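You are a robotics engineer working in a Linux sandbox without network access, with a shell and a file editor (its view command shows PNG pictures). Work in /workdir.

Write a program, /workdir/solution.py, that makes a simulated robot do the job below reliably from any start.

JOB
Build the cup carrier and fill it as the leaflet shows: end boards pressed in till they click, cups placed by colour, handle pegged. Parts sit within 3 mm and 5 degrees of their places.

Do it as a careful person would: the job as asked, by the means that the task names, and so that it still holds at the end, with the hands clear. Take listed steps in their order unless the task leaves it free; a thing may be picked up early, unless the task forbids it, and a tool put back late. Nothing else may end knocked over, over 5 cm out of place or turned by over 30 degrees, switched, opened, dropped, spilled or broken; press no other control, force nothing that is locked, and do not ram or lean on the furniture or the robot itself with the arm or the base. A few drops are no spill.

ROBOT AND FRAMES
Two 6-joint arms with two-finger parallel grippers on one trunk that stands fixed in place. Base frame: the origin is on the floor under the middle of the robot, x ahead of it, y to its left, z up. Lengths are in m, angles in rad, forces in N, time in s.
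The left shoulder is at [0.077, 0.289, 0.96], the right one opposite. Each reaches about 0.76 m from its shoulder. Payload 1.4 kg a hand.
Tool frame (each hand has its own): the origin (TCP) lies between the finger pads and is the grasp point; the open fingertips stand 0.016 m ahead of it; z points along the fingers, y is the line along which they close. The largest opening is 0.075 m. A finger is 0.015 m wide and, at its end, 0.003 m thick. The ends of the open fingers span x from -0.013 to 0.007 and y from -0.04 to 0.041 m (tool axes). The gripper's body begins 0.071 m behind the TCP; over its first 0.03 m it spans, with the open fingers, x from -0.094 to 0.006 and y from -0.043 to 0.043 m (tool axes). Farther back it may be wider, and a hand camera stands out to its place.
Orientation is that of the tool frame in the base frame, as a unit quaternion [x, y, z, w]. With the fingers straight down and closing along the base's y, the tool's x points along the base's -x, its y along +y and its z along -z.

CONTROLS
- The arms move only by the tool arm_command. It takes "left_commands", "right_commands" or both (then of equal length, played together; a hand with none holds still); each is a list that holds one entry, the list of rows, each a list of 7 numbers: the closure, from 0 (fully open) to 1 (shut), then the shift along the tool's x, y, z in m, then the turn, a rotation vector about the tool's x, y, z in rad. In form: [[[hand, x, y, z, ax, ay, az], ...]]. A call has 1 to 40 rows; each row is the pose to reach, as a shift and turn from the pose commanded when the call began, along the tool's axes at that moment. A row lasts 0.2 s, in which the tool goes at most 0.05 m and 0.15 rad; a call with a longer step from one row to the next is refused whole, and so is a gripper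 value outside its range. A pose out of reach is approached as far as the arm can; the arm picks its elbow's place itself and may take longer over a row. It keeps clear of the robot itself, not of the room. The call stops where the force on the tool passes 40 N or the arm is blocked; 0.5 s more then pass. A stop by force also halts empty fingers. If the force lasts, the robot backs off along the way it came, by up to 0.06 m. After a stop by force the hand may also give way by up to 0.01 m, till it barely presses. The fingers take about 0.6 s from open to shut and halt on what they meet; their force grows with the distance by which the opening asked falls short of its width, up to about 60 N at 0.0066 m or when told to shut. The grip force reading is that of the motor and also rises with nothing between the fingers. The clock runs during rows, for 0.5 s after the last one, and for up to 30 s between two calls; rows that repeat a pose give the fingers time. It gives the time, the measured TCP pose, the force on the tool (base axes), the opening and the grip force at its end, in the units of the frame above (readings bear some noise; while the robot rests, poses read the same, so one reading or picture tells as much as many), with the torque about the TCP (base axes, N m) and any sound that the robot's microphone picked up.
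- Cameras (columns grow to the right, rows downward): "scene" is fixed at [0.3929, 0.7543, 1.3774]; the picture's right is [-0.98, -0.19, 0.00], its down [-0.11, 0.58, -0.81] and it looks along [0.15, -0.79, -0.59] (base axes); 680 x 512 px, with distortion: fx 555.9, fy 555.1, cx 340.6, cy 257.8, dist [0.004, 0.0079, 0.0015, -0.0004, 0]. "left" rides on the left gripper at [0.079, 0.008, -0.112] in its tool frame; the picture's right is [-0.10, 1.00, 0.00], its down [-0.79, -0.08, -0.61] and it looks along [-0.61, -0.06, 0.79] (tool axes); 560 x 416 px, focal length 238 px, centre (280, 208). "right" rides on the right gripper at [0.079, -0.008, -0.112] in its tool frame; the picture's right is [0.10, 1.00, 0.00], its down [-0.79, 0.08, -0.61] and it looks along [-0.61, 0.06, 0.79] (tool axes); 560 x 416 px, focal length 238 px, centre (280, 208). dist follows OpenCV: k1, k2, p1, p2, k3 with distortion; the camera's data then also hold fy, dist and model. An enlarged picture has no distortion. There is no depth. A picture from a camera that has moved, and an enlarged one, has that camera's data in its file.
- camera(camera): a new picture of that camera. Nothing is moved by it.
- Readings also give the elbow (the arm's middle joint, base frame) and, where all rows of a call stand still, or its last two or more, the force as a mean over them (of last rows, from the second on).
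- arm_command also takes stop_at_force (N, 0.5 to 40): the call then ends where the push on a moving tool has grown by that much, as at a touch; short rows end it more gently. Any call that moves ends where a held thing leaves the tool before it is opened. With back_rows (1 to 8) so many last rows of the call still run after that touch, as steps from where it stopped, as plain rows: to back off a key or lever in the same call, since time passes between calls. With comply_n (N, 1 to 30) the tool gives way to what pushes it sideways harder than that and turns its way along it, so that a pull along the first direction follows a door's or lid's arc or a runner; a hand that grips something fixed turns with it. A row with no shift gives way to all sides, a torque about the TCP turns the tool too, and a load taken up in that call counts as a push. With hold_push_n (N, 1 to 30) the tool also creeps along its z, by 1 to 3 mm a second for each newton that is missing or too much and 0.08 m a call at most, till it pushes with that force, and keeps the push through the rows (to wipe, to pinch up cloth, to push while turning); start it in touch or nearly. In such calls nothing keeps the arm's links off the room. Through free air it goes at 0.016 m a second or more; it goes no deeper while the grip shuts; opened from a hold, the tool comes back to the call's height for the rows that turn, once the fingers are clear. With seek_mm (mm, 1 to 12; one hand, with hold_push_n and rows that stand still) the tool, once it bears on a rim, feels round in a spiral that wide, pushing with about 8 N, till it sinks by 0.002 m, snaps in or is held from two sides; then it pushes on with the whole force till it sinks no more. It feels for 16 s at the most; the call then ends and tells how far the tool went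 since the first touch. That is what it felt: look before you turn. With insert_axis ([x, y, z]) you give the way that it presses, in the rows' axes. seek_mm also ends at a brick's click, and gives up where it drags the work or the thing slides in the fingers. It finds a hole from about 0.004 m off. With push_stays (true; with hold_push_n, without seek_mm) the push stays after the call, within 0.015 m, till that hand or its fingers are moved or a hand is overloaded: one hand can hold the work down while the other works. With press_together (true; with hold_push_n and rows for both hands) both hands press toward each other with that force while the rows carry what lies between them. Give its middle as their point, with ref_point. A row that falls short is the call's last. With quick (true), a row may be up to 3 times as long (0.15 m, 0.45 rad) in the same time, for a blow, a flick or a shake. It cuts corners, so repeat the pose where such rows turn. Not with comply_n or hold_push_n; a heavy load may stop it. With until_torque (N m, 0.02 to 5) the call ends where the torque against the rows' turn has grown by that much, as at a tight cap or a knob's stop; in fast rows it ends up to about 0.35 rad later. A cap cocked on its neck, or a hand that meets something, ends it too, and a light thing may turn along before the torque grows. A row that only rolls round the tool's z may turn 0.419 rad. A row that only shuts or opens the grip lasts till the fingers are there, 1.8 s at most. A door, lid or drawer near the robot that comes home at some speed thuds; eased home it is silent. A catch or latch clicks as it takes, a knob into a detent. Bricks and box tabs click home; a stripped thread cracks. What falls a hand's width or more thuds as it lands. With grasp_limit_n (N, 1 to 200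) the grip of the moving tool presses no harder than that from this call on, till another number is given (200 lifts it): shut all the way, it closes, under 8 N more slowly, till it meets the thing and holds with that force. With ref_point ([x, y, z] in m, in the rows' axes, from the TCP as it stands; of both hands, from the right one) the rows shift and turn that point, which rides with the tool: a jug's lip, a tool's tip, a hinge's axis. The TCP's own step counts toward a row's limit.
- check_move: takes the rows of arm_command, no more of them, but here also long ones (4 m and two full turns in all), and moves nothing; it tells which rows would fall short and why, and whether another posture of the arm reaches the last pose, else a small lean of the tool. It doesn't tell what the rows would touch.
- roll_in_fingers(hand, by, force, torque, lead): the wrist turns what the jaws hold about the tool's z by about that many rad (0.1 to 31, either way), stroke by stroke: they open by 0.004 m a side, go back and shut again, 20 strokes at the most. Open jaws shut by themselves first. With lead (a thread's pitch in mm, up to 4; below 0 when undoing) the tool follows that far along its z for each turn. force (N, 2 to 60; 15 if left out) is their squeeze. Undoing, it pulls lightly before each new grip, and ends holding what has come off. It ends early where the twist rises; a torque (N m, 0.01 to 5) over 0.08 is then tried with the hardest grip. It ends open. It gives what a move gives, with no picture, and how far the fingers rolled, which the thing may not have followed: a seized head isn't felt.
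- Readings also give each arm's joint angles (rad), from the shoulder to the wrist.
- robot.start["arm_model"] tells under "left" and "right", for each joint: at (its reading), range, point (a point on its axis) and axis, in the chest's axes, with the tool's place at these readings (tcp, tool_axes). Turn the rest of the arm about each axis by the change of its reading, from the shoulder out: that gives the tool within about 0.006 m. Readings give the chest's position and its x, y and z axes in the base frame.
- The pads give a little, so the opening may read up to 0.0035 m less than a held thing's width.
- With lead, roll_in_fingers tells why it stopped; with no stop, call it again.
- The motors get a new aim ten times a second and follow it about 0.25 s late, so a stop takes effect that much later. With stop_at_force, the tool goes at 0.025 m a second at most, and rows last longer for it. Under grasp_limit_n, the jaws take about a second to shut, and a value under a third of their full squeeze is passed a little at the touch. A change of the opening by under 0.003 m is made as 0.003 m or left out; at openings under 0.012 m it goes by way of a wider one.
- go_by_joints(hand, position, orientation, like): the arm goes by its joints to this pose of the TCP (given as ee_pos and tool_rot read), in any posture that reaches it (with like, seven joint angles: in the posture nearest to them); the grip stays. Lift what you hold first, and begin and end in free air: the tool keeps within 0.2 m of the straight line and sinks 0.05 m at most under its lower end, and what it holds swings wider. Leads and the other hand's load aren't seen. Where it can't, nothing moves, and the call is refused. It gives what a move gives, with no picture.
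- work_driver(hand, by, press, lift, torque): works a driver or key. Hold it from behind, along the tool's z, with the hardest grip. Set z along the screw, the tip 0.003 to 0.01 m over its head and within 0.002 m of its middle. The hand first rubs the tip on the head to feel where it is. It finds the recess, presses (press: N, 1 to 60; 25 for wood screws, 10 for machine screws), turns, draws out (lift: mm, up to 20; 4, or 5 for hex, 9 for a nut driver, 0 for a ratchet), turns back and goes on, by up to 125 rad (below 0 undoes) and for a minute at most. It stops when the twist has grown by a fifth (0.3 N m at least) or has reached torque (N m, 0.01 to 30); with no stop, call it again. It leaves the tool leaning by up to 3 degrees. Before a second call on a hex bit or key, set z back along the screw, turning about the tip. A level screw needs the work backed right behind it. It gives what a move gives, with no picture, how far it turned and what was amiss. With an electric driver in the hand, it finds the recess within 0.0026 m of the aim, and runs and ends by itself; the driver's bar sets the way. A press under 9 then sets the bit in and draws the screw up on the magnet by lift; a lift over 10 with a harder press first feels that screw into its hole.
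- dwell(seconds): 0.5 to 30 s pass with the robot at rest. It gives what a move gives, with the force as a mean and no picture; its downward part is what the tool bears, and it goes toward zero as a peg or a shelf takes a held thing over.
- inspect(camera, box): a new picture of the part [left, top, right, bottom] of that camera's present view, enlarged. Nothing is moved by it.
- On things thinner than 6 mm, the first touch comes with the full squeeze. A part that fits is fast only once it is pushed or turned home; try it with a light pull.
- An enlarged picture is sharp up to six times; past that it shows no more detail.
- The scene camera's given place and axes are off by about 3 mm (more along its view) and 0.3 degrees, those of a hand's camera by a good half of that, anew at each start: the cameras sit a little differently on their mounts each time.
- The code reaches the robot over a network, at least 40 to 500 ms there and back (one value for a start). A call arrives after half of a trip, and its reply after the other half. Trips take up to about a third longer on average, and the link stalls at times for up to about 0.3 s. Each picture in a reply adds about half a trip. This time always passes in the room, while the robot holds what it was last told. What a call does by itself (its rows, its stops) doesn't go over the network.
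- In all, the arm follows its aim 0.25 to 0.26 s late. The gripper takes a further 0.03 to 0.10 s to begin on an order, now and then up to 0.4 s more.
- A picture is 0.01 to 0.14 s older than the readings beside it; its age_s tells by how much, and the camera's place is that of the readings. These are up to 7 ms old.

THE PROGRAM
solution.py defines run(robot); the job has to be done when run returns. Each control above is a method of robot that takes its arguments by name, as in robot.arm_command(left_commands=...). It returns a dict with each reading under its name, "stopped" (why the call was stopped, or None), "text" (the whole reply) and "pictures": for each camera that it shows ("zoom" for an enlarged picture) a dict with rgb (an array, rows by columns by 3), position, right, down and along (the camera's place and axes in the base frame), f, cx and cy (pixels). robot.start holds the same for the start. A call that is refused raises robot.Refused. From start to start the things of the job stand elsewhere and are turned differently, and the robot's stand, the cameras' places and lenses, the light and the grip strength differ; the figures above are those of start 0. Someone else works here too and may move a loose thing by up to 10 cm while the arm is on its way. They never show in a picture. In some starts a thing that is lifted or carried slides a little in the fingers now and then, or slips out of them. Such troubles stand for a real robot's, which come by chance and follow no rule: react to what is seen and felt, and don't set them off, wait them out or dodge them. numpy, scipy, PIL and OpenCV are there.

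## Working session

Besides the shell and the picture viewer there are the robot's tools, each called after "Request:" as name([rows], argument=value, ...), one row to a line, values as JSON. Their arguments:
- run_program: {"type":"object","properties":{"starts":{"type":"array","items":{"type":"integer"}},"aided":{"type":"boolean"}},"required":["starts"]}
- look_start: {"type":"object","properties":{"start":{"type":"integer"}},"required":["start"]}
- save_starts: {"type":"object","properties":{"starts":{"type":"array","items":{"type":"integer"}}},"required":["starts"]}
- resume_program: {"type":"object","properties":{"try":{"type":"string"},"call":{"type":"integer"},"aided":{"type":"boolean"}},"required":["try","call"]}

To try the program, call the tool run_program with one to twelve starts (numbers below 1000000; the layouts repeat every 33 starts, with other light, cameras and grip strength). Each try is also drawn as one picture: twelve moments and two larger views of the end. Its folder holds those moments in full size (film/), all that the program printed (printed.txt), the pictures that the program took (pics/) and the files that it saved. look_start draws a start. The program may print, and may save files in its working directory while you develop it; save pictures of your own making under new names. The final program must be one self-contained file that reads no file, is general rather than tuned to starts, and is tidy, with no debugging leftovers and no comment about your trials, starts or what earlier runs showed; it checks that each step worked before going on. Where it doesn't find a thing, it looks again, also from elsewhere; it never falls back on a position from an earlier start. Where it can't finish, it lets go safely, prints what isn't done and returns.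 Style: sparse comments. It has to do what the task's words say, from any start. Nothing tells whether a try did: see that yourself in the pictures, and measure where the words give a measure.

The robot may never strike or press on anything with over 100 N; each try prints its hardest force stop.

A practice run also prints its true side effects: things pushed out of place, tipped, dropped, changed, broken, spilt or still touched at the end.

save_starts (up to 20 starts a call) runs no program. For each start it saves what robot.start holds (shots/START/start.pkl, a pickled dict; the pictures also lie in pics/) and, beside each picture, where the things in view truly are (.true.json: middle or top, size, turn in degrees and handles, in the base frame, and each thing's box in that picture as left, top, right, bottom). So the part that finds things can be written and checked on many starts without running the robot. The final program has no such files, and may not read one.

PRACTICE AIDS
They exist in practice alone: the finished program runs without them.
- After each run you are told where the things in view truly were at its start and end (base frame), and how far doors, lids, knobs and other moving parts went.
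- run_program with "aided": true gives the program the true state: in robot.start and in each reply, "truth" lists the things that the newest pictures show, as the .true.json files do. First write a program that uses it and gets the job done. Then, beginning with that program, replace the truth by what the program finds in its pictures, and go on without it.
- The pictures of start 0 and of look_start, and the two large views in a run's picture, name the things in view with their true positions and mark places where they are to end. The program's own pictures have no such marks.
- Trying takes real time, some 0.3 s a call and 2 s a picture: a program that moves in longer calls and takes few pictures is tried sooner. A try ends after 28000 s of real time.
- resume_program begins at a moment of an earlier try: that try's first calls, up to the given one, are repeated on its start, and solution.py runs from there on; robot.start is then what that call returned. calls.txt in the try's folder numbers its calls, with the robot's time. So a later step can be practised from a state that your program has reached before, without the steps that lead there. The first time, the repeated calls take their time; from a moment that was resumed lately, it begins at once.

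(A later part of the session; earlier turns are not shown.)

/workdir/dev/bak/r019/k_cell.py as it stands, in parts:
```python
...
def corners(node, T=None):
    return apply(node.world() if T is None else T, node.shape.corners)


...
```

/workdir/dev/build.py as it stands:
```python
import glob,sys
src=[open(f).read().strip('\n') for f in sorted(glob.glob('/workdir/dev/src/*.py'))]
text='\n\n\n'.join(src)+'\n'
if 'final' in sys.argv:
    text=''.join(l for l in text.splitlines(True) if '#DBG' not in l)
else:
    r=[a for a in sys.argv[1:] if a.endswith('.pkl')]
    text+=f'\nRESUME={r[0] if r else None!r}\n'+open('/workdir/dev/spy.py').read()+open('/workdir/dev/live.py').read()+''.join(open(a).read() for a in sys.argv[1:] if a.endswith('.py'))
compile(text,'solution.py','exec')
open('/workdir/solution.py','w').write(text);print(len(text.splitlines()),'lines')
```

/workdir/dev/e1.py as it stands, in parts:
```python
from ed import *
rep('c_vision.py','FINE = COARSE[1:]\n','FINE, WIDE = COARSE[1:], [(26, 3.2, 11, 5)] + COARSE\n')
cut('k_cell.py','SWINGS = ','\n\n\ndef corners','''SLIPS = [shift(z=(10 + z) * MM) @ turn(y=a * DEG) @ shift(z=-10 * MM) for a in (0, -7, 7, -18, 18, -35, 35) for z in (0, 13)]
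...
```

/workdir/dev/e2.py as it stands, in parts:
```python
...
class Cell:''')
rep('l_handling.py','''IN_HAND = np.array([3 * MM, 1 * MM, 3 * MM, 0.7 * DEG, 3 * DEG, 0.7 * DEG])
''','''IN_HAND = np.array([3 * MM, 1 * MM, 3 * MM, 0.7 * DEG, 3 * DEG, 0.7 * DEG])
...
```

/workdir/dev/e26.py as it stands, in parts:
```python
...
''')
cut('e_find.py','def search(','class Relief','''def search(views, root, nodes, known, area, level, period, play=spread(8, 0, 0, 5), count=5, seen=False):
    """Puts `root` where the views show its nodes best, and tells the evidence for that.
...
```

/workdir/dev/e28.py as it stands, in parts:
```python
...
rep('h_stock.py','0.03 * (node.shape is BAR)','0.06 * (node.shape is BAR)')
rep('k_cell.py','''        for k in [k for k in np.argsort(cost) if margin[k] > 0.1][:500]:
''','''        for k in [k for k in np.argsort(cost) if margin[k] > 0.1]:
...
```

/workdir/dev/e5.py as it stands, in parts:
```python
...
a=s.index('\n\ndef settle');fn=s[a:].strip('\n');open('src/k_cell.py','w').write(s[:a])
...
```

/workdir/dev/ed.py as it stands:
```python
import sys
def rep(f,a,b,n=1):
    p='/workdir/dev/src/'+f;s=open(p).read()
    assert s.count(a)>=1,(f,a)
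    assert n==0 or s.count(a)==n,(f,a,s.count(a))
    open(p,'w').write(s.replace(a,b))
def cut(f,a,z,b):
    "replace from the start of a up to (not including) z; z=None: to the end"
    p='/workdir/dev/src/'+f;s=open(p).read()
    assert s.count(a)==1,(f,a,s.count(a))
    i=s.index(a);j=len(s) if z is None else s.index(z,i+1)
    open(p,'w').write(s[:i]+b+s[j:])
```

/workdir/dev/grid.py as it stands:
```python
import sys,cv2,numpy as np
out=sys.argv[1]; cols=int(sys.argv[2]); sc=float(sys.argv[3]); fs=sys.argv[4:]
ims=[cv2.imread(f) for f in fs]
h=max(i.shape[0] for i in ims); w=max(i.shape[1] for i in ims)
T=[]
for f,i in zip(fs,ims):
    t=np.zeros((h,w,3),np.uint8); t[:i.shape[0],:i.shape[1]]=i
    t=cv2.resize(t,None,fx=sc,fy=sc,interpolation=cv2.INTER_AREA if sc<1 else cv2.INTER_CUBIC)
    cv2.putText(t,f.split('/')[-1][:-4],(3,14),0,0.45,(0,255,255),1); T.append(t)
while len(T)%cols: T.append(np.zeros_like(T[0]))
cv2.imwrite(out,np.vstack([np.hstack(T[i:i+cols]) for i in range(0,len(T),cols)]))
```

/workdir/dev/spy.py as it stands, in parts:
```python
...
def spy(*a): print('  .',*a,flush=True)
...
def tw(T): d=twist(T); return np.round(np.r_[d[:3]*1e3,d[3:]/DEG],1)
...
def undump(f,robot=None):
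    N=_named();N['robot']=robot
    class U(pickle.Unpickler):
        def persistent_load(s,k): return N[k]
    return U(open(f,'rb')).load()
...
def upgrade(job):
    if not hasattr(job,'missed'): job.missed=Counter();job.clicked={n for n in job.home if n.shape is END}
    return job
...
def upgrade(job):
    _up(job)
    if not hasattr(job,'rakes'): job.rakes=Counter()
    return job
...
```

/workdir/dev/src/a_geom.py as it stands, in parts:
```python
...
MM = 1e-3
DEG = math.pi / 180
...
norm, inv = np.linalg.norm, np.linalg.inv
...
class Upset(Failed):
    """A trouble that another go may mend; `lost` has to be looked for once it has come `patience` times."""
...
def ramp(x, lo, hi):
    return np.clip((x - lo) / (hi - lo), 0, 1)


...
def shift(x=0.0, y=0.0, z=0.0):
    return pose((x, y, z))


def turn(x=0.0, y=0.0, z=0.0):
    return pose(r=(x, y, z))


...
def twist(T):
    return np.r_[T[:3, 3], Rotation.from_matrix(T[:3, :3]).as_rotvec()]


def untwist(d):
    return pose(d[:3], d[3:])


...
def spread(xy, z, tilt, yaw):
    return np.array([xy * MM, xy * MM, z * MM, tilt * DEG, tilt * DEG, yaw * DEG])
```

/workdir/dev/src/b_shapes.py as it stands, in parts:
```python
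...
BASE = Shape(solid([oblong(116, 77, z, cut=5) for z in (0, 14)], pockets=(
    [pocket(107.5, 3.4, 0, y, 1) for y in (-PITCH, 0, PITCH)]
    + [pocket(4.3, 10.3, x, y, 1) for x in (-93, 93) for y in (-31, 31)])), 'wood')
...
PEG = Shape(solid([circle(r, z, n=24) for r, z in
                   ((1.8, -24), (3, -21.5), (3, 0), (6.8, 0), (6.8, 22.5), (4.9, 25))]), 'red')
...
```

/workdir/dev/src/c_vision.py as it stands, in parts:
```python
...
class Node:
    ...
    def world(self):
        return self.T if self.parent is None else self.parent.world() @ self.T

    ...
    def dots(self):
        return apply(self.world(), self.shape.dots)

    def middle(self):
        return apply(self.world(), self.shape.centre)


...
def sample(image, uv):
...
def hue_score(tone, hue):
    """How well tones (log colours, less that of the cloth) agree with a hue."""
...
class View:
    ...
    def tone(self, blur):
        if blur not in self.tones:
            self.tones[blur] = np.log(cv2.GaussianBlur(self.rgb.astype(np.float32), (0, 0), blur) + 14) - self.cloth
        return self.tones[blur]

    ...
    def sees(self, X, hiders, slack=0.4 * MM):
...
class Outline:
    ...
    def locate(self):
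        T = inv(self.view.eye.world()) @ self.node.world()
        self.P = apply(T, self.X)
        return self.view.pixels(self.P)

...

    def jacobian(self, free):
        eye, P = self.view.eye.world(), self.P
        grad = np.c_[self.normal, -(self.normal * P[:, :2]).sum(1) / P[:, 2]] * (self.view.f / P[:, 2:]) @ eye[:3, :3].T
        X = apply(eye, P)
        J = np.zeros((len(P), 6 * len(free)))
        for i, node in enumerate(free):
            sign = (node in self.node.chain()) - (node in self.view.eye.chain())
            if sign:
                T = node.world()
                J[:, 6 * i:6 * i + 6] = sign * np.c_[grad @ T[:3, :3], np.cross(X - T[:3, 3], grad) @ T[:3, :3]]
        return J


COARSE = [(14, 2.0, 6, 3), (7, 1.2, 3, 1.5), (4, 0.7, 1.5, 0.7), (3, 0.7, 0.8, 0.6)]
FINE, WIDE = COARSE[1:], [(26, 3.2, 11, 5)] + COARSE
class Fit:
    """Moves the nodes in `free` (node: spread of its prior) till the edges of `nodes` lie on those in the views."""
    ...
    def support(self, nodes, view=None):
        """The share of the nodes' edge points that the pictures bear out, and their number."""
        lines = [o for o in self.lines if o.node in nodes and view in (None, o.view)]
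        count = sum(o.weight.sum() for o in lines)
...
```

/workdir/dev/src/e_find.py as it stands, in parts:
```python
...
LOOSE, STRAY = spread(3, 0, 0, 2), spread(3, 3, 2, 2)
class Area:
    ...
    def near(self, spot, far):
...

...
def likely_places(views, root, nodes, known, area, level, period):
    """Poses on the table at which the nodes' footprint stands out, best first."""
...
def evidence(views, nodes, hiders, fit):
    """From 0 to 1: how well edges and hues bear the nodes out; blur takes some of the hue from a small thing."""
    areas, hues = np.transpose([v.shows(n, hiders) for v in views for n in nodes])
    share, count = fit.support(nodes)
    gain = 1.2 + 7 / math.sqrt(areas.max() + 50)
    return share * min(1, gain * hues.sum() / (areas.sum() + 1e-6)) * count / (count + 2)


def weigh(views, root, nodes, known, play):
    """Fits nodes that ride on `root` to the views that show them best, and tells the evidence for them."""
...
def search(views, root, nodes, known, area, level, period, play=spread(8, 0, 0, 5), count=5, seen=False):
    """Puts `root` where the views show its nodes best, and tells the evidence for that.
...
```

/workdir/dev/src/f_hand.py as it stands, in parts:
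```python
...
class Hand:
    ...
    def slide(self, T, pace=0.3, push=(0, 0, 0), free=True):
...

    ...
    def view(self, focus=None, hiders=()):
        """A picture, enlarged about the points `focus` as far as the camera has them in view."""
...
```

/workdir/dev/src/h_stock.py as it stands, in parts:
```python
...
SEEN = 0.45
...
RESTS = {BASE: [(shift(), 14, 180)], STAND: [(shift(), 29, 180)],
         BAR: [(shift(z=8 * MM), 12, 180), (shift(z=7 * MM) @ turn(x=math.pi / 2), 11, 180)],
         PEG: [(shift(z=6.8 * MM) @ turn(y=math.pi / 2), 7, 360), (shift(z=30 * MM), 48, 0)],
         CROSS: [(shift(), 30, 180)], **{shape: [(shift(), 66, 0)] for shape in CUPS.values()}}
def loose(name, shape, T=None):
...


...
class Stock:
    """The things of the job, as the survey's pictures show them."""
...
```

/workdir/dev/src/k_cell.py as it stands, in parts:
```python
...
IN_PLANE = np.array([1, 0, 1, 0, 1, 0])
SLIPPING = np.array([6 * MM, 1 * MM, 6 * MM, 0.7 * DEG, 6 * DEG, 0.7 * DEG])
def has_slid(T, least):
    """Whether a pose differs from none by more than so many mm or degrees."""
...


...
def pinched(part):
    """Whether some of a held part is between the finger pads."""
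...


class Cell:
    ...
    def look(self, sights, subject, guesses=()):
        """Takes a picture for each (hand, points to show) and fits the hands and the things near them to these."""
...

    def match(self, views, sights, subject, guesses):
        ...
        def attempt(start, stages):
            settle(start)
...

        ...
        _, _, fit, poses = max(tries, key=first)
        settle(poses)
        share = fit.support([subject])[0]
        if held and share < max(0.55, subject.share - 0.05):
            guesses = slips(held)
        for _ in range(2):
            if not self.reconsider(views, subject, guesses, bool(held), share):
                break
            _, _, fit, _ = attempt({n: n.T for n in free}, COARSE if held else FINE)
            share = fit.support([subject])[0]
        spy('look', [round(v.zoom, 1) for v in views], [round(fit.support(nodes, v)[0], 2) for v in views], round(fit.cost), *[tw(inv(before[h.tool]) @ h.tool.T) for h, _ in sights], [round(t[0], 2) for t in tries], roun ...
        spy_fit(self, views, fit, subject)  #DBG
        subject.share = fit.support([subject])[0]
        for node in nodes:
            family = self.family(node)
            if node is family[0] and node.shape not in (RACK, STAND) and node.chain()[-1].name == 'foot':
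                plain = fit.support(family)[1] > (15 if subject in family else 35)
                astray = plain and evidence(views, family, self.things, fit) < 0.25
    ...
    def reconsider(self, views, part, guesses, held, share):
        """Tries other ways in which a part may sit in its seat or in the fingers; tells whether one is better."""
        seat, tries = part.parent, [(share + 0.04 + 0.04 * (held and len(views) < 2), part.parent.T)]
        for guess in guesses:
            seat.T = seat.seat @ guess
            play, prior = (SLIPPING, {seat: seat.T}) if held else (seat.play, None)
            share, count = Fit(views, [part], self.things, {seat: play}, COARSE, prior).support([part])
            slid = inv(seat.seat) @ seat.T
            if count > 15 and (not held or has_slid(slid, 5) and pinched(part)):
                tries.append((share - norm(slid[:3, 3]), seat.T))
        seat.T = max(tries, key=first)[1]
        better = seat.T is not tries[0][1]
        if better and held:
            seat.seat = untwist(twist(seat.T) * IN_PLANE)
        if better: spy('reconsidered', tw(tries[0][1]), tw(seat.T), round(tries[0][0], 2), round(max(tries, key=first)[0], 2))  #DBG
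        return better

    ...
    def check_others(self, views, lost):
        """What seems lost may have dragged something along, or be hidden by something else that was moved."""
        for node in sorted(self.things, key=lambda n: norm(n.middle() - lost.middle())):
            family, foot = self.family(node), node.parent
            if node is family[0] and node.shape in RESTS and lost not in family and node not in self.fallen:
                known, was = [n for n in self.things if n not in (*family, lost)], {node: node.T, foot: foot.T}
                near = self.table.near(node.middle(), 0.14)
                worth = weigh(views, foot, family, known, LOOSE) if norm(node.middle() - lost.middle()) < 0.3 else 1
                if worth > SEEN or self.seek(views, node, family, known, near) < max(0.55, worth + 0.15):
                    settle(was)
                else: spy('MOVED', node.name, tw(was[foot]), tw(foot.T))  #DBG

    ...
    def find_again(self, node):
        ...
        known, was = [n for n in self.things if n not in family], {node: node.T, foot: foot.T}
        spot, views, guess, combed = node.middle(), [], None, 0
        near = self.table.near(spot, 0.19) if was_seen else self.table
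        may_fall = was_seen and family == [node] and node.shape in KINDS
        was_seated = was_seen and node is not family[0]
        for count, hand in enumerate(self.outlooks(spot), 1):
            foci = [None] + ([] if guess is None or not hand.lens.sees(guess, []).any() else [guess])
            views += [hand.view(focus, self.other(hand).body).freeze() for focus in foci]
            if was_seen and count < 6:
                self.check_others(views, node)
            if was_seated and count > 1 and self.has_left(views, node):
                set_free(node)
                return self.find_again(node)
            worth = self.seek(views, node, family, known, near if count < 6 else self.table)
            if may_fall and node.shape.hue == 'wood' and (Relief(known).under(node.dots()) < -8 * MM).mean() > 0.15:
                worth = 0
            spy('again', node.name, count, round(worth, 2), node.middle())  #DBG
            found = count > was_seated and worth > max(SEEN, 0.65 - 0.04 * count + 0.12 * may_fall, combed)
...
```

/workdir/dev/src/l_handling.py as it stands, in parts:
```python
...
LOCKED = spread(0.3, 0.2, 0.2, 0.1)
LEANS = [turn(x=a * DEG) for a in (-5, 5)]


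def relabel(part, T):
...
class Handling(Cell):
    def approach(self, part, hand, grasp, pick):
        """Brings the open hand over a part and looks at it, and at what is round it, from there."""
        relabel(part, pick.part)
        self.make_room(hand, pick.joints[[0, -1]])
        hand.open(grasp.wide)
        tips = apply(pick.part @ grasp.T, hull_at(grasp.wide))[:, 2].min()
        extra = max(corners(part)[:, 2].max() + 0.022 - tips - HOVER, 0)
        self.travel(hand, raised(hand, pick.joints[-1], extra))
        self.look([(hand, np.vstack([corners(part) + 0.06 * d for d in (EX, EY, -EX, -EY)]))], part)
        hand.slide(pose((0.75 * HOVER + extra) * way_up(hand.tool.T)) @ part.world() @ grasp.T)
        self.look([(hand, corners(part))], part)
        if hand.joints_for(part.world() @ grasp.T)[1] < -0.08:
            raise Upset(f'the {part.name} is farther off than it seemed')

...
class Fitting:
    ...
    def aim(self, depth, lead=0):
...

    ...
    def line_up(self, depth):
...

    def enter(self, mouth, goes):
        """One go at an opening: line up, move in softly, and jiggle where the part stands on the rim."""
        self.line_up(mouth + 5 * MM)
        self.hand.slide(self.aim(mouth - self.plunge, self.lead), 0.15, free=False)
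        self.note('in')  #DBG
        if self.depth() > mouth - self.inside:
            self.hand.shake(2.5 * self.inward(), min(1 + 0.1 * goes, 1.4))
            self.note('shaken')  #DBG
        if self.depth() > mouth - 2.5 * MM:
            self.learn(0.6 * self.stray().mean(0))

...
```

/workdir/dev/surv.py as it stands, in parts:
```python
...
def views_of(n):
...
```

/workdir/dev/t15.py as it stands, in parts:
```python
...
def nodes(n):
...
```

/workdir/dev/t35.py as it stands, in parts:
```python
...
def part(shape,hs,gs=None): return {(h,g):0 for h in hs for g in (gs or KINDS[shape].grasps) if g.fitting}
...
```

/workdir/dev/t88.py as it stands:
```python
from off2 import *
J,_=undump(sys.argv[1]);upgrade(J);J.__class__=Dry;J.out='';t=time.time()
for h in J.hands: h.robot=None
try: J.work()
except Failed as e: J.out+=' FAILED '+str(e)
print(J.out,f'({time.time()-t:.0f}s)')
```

```bash
cd /workdir/dev; cat > e32.py <<'E'
from ed import *
rep('k_cell.py','''            if was_seen and count < 6:
                self.check_others(views, node)''','''            if was_seen and 1 < count < 6:
                self.check_others(views[1:], node)''')
rep('k_cell.py','''                worth = weigh(views, foot, family, known, LOOSE) if norm(node.middle() - lost.middle()) < 0.3 else 1
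                if worth > SEEN or''','''                in_sight = max(view.sees(node.dots()[::9], known).mean() for view in views) > 0.6
                worth = weigh(views, foot, family, known, LOOSE) if in_sight and norm(node.middle() - lost.middle()) < 0.3 else 1
                if worth > SEEN or''')
cut('k_cell.py','''        seat, tries = part.parent, [(share + 0.04''','''        if better: spy(''','''        seat, tries = part.parent, [(share + 0.04 + 0.04 * (held and len(views) < 2), part.parent.T)]
        home = seat.T if seat.seat is None else seat.seat
        for guess in guesses:
            seat.T = home @ guess
            play, prior = (SLIPPING, {seat: seat.T}) if held else (seat.play, None)
            share, count = Fit(views, [part], self.things, {seat: play}, COARSE, prior).support([part])
            if count > 15 and (not held or pinched(part)):
                tries.append((share - norm((inv(home) @ seat.T)[:3, 3]), seat.T))
        seat.T = max(tries, key=first)[1]
        better = seat.T is not tries[0][1]
        if better and held and has_slid(inv(home) @ seat.T, 5):
            seat.seat = untwist(twist(seat.T) * IN_PLANE)
''')
rep('k_cell.py','''                break
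            _, _, fit, _ = attempt({n: n.T for n in free}, COARSE if held else FINE)''','''                break
            priors.pop(subject.parent, None)
            _, _, fit, _ = attempt({n: n.T for n in free}, COARSE if held else FINE)''')
rep('l_handling.py','''        self.look([(hand, corners(part))], part)
        if hand.joints_for''','''        was = part.world()
        self.look([(hand, corners(part))], part, [END_FOR_END] * (part.shape is PEG and abs(was[2, 2]) < 0.05))
        if part.world()[:3, 2] @ was[:3, 2] < 0:
            raise Upset(f'the {part.name} lies the other way round')
        if hand.joints_for''')
rep('l_handling.py','''LEANS = [turn(x=a * DEG) for a in (-5, 5)]
''','''LEANS = [turn(x=a * DEG) for a in (-5, 5)]
END_FOR_END = shift(x=0.025) @ turn(z=math.pi)
''')
rep('l_handling.py','''        self.line_up(mouth + 5 * MM)
        self.hand.slide(self.aim(mouth - self.plunge''','''        if goes in (2, 5):
            self.part.share = 1.0
        self.line_up(mouth + 5 * MM)
        self.hand.slide(self.aim(mouth - self.plunge''')
E
python e32.py; cat > t110.py <<'E'
from off2 import *
import dbg
dbg.spy=lambda *a: print('  .',*a)
for f in sys.argv[1:]:
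    J,views,sights,subject,guesses=undump(f);upgrade(J)
    print(f,tw(subject.world()),subject.world()[:3,2].round(2))
    try: J.match(views,sights,subject,[END_FOR_END])
    except Upset as e: print(e)
    print('   ->',tw(subject.world()),subject.world()[:3,2].round(2))
E
OMP_NUM_THREADS=1 python t110.py ../runs/035_start90/look08{33,35,44,46,67,69,88,90}.pkl ../runs/035_start96/look07{24,26,48,50}.pkl
```

```text
../runs/035_start90/look0833.pkl [ 604.1 -413.1  736.8   17.5   88.8  -17.5] [ 0.92 -0.38 -0.  ]
  . look [2.0] [np.float64(0.77)] 8 [-0.2 -0.3  3.5 -0.6  0.4  0.4] [np.float64(1.09), np.float64(1.11), np.float64(1.09)] 0.67 [np.float64(0.67)]
   -> [ 603.  -410.9  736.8   15.9   89.   -15.9] [ 0.94 -0.35  0.  ]
../runs/035_start90/look0835.pkl [ 603.  -410.9  736.8   15.9   89.   -15.9] [ 0.94 -0.35  0.  ]
  . look [4.0] [np.float64(0.79)] 2 [-0.5 -0.9 -1.  -0.3  0.1  0.2] [np.float64(1.17), np.float64(1.13), np.float64(1.12)] 0.74 [np.float64(0.74)]
   -> [ 603.6 -410.   736.8   15.5   89.   -15.5] [ 0.94 -0.34 -0.  ]
../runs/035_start90/look0844.pkl [ 603.6 -410.   736.8   15.5   89.   -15.5] [ 0.94 -0.34 -0.  ]
  . look [2.0] [np.float64(0.77)] 6 [-1.6 -1.8  2.  -0.1 -0.1  0.2] [np.float64(1.04), np.float64(1.05), np.float64(1.03), np.float64(1.05)] 0.51 [np.float64(0.51)]
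   -> [ 600.9 -404.7  736.8   14.7   89.1  -14.7] [ 0.95 -0.32 -0.  ]
../runs/035_start90/look0846.pkl [ 600.9 -404.7  736.8   14.7   89.1  -14.7] [ 0.95 -0.32 -0.  ]
  . look [4.0] [np.float64(0.76)] 1 [-0.1  0.  -0.7 -0.2  0.1  0.2] [np.float64(1.02), np.float64(1.01), np.float64(1.0), np.float64(1.01)] 0.48 [np.float64(0.48)]
   -> [ 601.1 -404.8  736.8   13.9   89.2  -13.9] [ 0.95 -0.3  -0.  ]
../runs/035_start90/look0867.pkl [578.  -94.5 736.8 -28.3  86.7  28.3] [ 0.81  0.59 -0.  ]
  . look [1.9] [np.float64(0.87)] 2 [ 1.5 -0.9  2.6  0.   0.1  0. ] [np.float64(1.31), np.float64(1.31), np.float64(1.31)] 0.87 [np.float64(0.87)]
   -> [577.3 -93.5 736.8 -29.1  86.5  29.1] [0.8 0.6 0. ]
../runs/035_start90/look0869.pkl [577.3 -93.5 736.8 -29.1  86.5  29.1] [0.8 0.6 0. ]
  . look [4.0] [np.float64(0.88)] 1 [-0.2 -0.1  0.6 -0.  -0.3  0. ] [np.float64(1.32), np.float64(1.32), np.float64(1.32)] 0.88 [np.float64(0.88)]
   -> [576.6 -93.8 736.8 -29.2  86.5  29.2] [ 0.8   0.61 -0.  ]
../runs/035_start90/look0888.pkl [ 367.9 -190.8  736.8   31.5   85.9  -31.5] [ 0.76 -0.65 -0.  ]
  . look [1.9] [np.float64(0.85)] 4 [ 0.1  1.5 -2.1  0.3 -0.2  0.4] [np.float64(1.2), np.float64(1.26), np.float64(1.27)] 0.84 [np.float64(0.84)]
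   -> [ 367.7 -191.   736.8   31.8   85.9  -31.8] [ 0.76 -0.65 -0.  ]
../runs/035_start90/look0890.pkl [ 367.7 -191.   736.8   31.8   85.9  -31.8] [ 0.76 -0.65 -0.  ]
  . look [4.0] [np.float64(0.86)] 0 [-0.5 -0.1  1.2 -0.  -0.  -0. ] [np.float64(1.28), np.float64(1.29), np.float64(1.29)] 0.86 [np.float64(0.86)]
   -> [ 368.1 -191.1  736.8   31.8   85.9  -31.8] [ 0.76 -0.65 -0.  ]
../runs/035_start96/look0724.pkl [ 519.4 -387.4  736.8  -17.7   88.7   17.7] [ 0.92  0.38 -0.  ]
  . look [2.0] [np.float64(0.84)] 2 [-0.3  2.2  0.4 -0.1  0.3  0.1] [np.float64(1.26), np.float64(1.26), np.float64(1.27)] 0.85 [np.float64(0.85)]
   -> [ 518.7 -387.8  736.8  -17.6   88.7   17.6] [ 0.92  0.38 -0.  ]
../runs/035_start96/look0726.pkl [ 518.7 -387.8  736.8  -17.6   88.7   17.6] [ 0.92  0.38 -0.  ]
  . look [4.0] [np.float64(0.87)] 0 [-0.3 -0.3 -0.2  0.1  0.1  0. ] [np.float64(1.3), np.float64(1.3), np.float64(1.3)] 0.86 [np.float64(0.86)]
   -> [ 518.8 -387.8  736.8  -17.6   88.7   17.6] [0.92 0.38 0.  ]
../runs/035_start96/look0748.pkl [ 487.7 -341.6  736.8  -61.5   73.9   61.5] [0.18 0.98 0.  ]
  . look [1.7] [np.float64(0.82)] 3 [-0.2 -2.6 -1.1 -0.2  0.  -0.3] [np.float64(1.24), np.float64(1.25), np.float64(1.25)] 0.86 [np.float64(0.86)]
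   -> [ 487.9 -341.5  736.8  -61.7   73.8   61.7] [0.18 0.98 0.  ]
../runs/035_start96/look0750.pkl [ 487.9 -341.5  736.8  -61.7   73.8   61.7] [0.18 0.98 0.  ]
  . look [4.0] [np.float64(0.86)] 0 [ 0.5 -0.2 -0.3 -0.  -0.  -0. ] [np.float64(1.29), np.float64(1.29), np.float64(1.29)] 0.86 [np.float64(0.86)]
   -> [ 487.7 -341.   736.8  -61.8   73.8   61.8] [0.18 0.98 0.  ]
```

```bash
cd /workdir/dev; python grid.py v/a.png 2 1 ../runs/035_start90/look08{27,33,35,46}.jpg
```

```text
(no output)
```

View /workdir/dev/v/a.png

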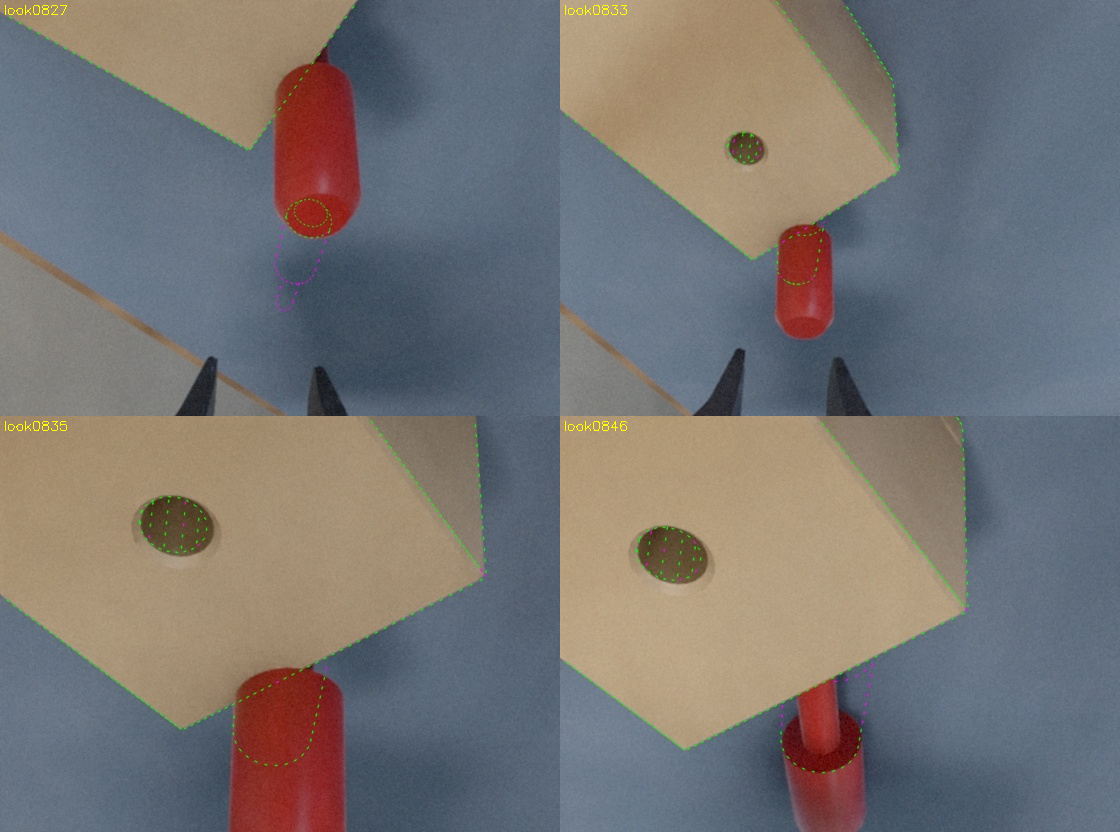

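```bash
cd /workdir/dev; cat > e33.py <<'E'
from ed import *
rep('e_find.py','''    return share * min(1, gain * hues.sum() / (areas.sum() + 1e-6)) * count / (count + 2)
''','''    if nodes[0].shape is PEG and count:
        share *= ramp(np.concatenate([o.spill() for o in fit.lines if o.node in nodes]).mean(), 0.65, 0.3)
    return share * min(1, gain * hues.sum() / (areas.sum() + 1e-6)) * count / (count + 2)
''')
rep('c_vision.py','''    def jacobian(self, free):''','''    def spill(self):
        """For each point, whether the node's hue goes on beyond its rim."""
        beyond = sample(self.view.tone(0.7), self.locate() + (2 + self.view.zoom) * self.normal)
        return self.rim * hue_score(beyond, self.node.shape.hue)

    def jacobian(self, free):''')
E
python e33.py; cat > t111.py <<'E'
from off2 import *
import dbg,glob
J,_=undump('../runs/035_start90/ck0827.pkl')
for f in ('0828','0830'):
    views,fam,known=undump(f'../runs/035_start90/find{f}.pkl');node=fam[0]
    area=J.table.near(np.array([.648,-.463]),.19)
    for node.T, level, period in RESTS[PEG]:
        print([ (T[:2,3]*1e3).round() for T in itertools.islice(likely_places(views,node.parent,[node],known,area,level*MM,period*DEG),5)])
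        w=search(views, node.parent, [node], known, area, level * MM, period * DEG, spread(8, 0, 0, 8));print(f,round(w,2),tw(node.world()))
dbg.spy=lambda *a:None
for f in sorted(glob.glob('../runs/035_start9[067]/look*.pkl')):
    if int(f[-8:-4])<700: continue
    J,views,sights,subject,guesses=undump(f);upgrade(J)
    if subject.shape is not PEG or subject.parent.name!='foot': continue
    try:
        fit=J.match(views,sights,subject,[])
        print(f[-22:],round(subject.share,2),round(np.concatenate([o.spill() for o in fit.lines if o.node is subject]).mean(),2),round(evidence(views,[subject],J.things,fit),2))
    except Upset as e: print(f[-22:],e)
E
OMP_NUM_THREADS=1 python t111.py; cat surv.py; ls ../surveys
```

```text
[array([ 620., -422.]), array([ 632., -430.]), array([ 608., -414.]), array([ 608., -430.]), array([ 646., -432.])]
0828 0.62 [ 603.5 -413.   736.8   17.8   88.7  -17.8]
[array([ 592., -408.]), array([ 580., -400.]), array([ 668., -446.]), array([ 650., -486.])]
0828 0.67 [ 588.4 -405.4  760.    -0.     0.    -0.3]
[array([ 620., -422.]), array([ 632., -430.]), array([ 608., -414.]), array([ 608., -430.]), array([ 646., -432.])]
0830 0.59 [ 603.9 -413.1  736.8   17.8   88.7  -17.8]
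[array([ 592., -408.]), array([ 580., -400.]), array([ 482., -374.]), array([ 486., -294.]), array([ 668., -446.])]
0830 0.7 [ 588.7 -405.4  760.    -0.     0.    -0.1]
5_start90/look0757.pkl 0.84 0.0 0.8
5_start90/look0759.pkl 0.86 0.01 0.85
5_start90/look0827.pkl the peg is not where it was
5_start90/look0833.pkl the peg is not where it was
5_start90/look0835.pkl the peg is not where it was
5_start90/look0844.pkl 0.51 0.31 0.36
5_start90/look0846.pkl 0.48 0.31 0.4
5_start90/look0867.pkl 0.87 0.04 0.84
5_start90/look0869.pkl 0.88 0.06 0.86
5_start90/look0884.pkl 0.88 0.05 0.86
5_start90/look0888.pkl 0.84 0.05 0.79
5_start90/look0890.pkl 0.86 0.04 0.84
5_start96/look0724.pkl 0.85 0.0 0.82
5_start96/look0726.pkl 0.86 0.02 0.84
5_start96/look0744.pkl 0.86 0.01 0.84
5_start96/look0748.pkl 0.86 0.06 0.81
5_start96/look0750.pkl 0.86 0.05 0.84
5_start97/look0700.pkl 0.86 0.03 0.84
5_start97/look0774.pkl 0.85 0.02 0.81
5_start97/look0776.pkl 0.88 0.02 0.86
5_start97/look0794.pkl 0.87 0.02 0.85
5_start97/look0797.pkl 0.85 0.05 0.81
5_start97/look0799.pkl 0.87 0.04 0.85
# replays the survey of a run from its pictures; caches the calibrated views in /workdir/surveys
from dbg import *
import os
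def pic(f):
    p=json.load(open(f[:-4]+'.json'));p['rgb']=cv2.imread(f)[...,::-1].copy();return p
MOUNT={'left':untwist(np.array([.0787,.0075,-.1125,-.4957,-.5476,1.6009])),'right':untwist(np.array([.0793,-.0077,-.1127,-.5332,-.4833,1.4155]))}
class Fake:
    is_robot=True
    def __init__(s,r):
        s.r=r;s.p={h:[f for f in sorted(glob.glob(f'{r}/pics/*_{h}.png'))][:8] for h in MOUNT}
        s.start={'pictures':{}}
        for h in MOUNT:
            p=pic(s.p[h].pop(0));s.start['pictures'][h]=p;s.start.update(s.reading(h,p))
    def reading(s,h,p):
        T=camera_pose(p)@inv(MOUNT[h]);q=backward(1 if h=='left' else -1,T)[0]
        return {h+'_joint angles':np.insert(q,2,0),h+'_ee_pos':T[:3,3],h+'_tool_rot':Rotation.from_matrix(T[:3,:3]).as_quat(),h+'_grip_width':.075,h+'_ft_force':[0,0,0]}
    def go_by_joints(s,hand,position,like,orientation):
        if abs(abs(position[1])-.48)<1e-3 or not s.p[hand]:
            return {hand+'_joint angles':like,hand+'_ee_pos':position,hand+'_tool_rot':orientation,hand+'_grip_width':.075,hand+'_ft_force':[0,0,0]}
        return s.reading(hand,pic(s.p[hand][0]))
    def camera(s,camera): return {'pictures':{camera:pic(s.p[camera].pop(0))}}
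def views_of(n):
    f=f'/workdir/surveys/{n}.pkl'
    if not os.path.exists(f):
        R=Fake(sorted(glob.glob(f'/workdir/runs/*_start{n}'))[-1]);c=Cell(R);base=Node('base',BASE)
        views=survey(c.hands,base)
        for v in views: v.tones={}
        os.makedirs('/workdir/surveys',exist_ok=True);dump((views,base.T),f)
    return undump(f)
if __name__=='__main__':
    for n in sys.argv[1:]:
        print('==',n);views,T=views_of(n);s=Stock(views,loose('base',BASE,T));print(s.table.ends.ravel(),s.table.yaw/DEG)
66.pkl
73.pkl
78.pkl
79.pkl
80.pkl
81.pkl
82.pkl
83.pkl
84.pkl
85.pkl
86.pkl
87.pkl
```

```bash
cd /workdir/dev; sed -i 's/.mean(), 0.65, 0.3)/.mean(), 0.55, 0.15)/' src/e_find.py; cat > t112.py <<'E'
from surv import *
for n in sys.argv[1:]:
    views,T=views_of(n);import dbg
    out=[]
    dbg.spy=lambda *a: out.append(a) if a[0]=='peg' else None
    s=Stock(views,loose('base',BASE,T));print(n,[(a[1],(a[2]*1e3).round()) for a in out],flush=True)
    os.system(f'grep " peg 0\\|[0-9]s peg [0-9]" /workdir/runs/*_start{n}/log.txt | head -4 | cut -c1-120')
E
(OMP_NUM_THREADS=1 python t112.py 79 80 81 82 83 90 96 > /tmp/a.txt 2>&1 &  OMP_NUM_THREADS=1 python t112.py 84 85 86 87 66 73 97 > /tmp/b.txt 2>&1; wait); cat /tmp/a.txt /tmp/b.txt | sed 's/np.float64//g; s/array//g; s/.workdir.runs.//'
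```

```text
79 [((0.8), ([ 619., -216.,  737.])), ((0.8), ([ 527., -440.,  737.]))]
32 39s peg 0.8 [ 0.6216 -0.2153  0.7368]
32 39s peg 0.8 [ 0.5304 -0.4399  0.7368]
695 1459s SITS peg 0.016723355682127215
732 1538s SITS peg 0.0006219224274624592
80 [((0.8), ([ 487., -368.,  737.])), ((0.76), ([ 297., -387.,  737.]))]
32 42s peg 0.79 [ 0.4875 -0.3673  0.7368]
32 42s peg 0.74 [ 0.2984 -0.3859  0.7368]
1099 2616s SITS peg 0.018268168152050564
1131 2677s SITS peg 0.0007114449252374443
81 [((0.81), ([ 588., -423.,  737.])), ((0.8), ([ 423., -352.,  737.]))]
32 32s peg 0.81 [ 0.5895 -0.4229  0.7368]
32 32s peg 0.8 [ 0.4242 -0.3522  0.7368]
648 1263s SITS peg 0.018388072056661313
683 1320s SITS peg 0.00037440283834700843
82 [((0.81), ([ 549., -407.,  737.])), ((0.74), ([ 389., -431.,  760.]))]
32 31s peg 0.81 [ 0.5505 -0.4069  0.7368]
32 31s peg 0.74 [ 0.3902 -0.432   0.7605]
755 1444s SITS peg 0.0006824193532665914
835 1607s SITS peg 0.01806384256146438
83 [((0.75), ([ 360., -474.,  737.])), ((0.74), ([ 456., -472.,  737.]))]
32 28s peg 0.75 [ 0.3608 -0.4745  0.7368]
32 28s peg 0.74 [ 0.4569 -0.4727  0.7368]
728 1259s SITS peg 0.01863267608402558
773 1326s SITS peg 0.0004369277386897052
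90 [((0.73), ([ 388., -486.,  737.])), ((0.67), ([ 594., -404.,  760.]))]
32 41s peg 0.73 [ 0.3884 -0.4847  0.7368]
32 41s peg 0.64 [ 0.5955 -0.4031  0.7605]
789 1679s SITS peg 0.01753522535199745
824 1752s SITS peg 0.0014655525307138825
96 [((0.83), ([ 560., -392.,  737.])), ((0.82), ([ 520., -386.,  737.]))]
32 24s peg 0.83 [ 0.5605 -0.3928  0.7368]
32 24s peg 0.82 [ 0.5204 -0.3863  0.7368]
776 1409s SITS peg 0.01767643993888025
806 1452s SITS peg 0.0005766202771521751
84 [((0.82), ([ 537., -355.,  737.])), ((0.74), ([ 340., -371.,  737.]))]
32 36s peg 0.82 [ 0.5385 -0.3554  0.7368]
32 36s peg 0.75 [ 0.3415 -0.3719  0.7368]
806 1647s SITS peg 0.01811150371226604
835 1699s SITS peg 0.0005088916429333832
85 [((0.8), ([ 456., -457.,  737.])), ((0.76), ([ 385., -409.,  737.]))]
32 25s peg 0.8 [ 0.457  -0.4567  0.7368]
32 25s peg 0.75 [ 0.3844 -0.4082  0.7368]
721 1256s SITS peg 0.01614120912099508
758 1314s SITS peg 0.0011482146809785971
86 [((0.8), ([ 443., -279.,  737.])), ((0.75), ([ 328., -364.,  737.]))]
32 33s peg 0.79 [ 0.4438 -0.2797  0.7368]
32 33s peg 0.75 [ 0.329  -0.3647  0.7368]
790 1481s SITS peg 0.018279075527192636
829 1550s SITS peg 0.0009205970900867244
87 [((0.81), ([ 637., -388.,  737.])), ((0.76), ([ 477., -357.,  737.]))]
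32 31s peg 0.81 [ 0.6389 -0.3886  0.7368]
32 31s peg 0.75 [ 0.4801 -0.3581  0.7368]
66 [((0.8), ([ 390., -418.,  737.])), ((0.72), ([ 507., -499.,  737.]))]
32 30s peg 0.8 [ 0.3919 -0.4187  0.7368]
32 30s peg 0.73 [ 0.5104 -0.4995  0.7368]
73 [((0.81), ([ 397., -340.,  737.])), ((0.61), ([ 443., -435.,  761.]))]
32 29s peg 0.8 [ 0.399  -0.3404  0.7368]
32 29s peg 0.6 [ 0.4462 -0.4334  0.7605]
97 [((0.77), ([ 439., -472.,  737.])), ((0.73), ([ 362., -479.,  737.]))]
32 30s peg 0.76 [ 0.4405 -0.4733  0.7368]
32 30s peg 0.73 [ 0.3642 -0.4789  0.7368]
733 1366s SITS peg 0.01847010775846815
771 1440s SITS peg 0.0003197483248333001
```

```bash
cd /workdir/dev; cp -r src bak/src_036; (OMP_NUM_THREADS=1 python off2.py "[21]" > /tmp/a.txt 2>&1 &  OMP_NUM_THREADS=1 python t88.py ../runs/035_start96/ck0806.pkl > /tmp/b.txt 2>&1; wait); cat /tmp/a.txt /tmp/b.txt | cut -c1-400; python build.py
```

```text
21 [0.55,0.01,165] Ll5 [0.52,0.00,135] Ll4 Ll4 [0.54,0.04,105] [0.44,0.02,90] RAKEl Xl5 ~Xl5 Xl4 El3 El2 cr3 cr4 cr2 cr3 cr9 ~cr3 cr5 RAKEr ~Bl5 Br8 ~pr7 pr6 ~pr7 pr7 (137s)
 RAKEr ~pegr7 pegr8 (18s)
2910 lines
```

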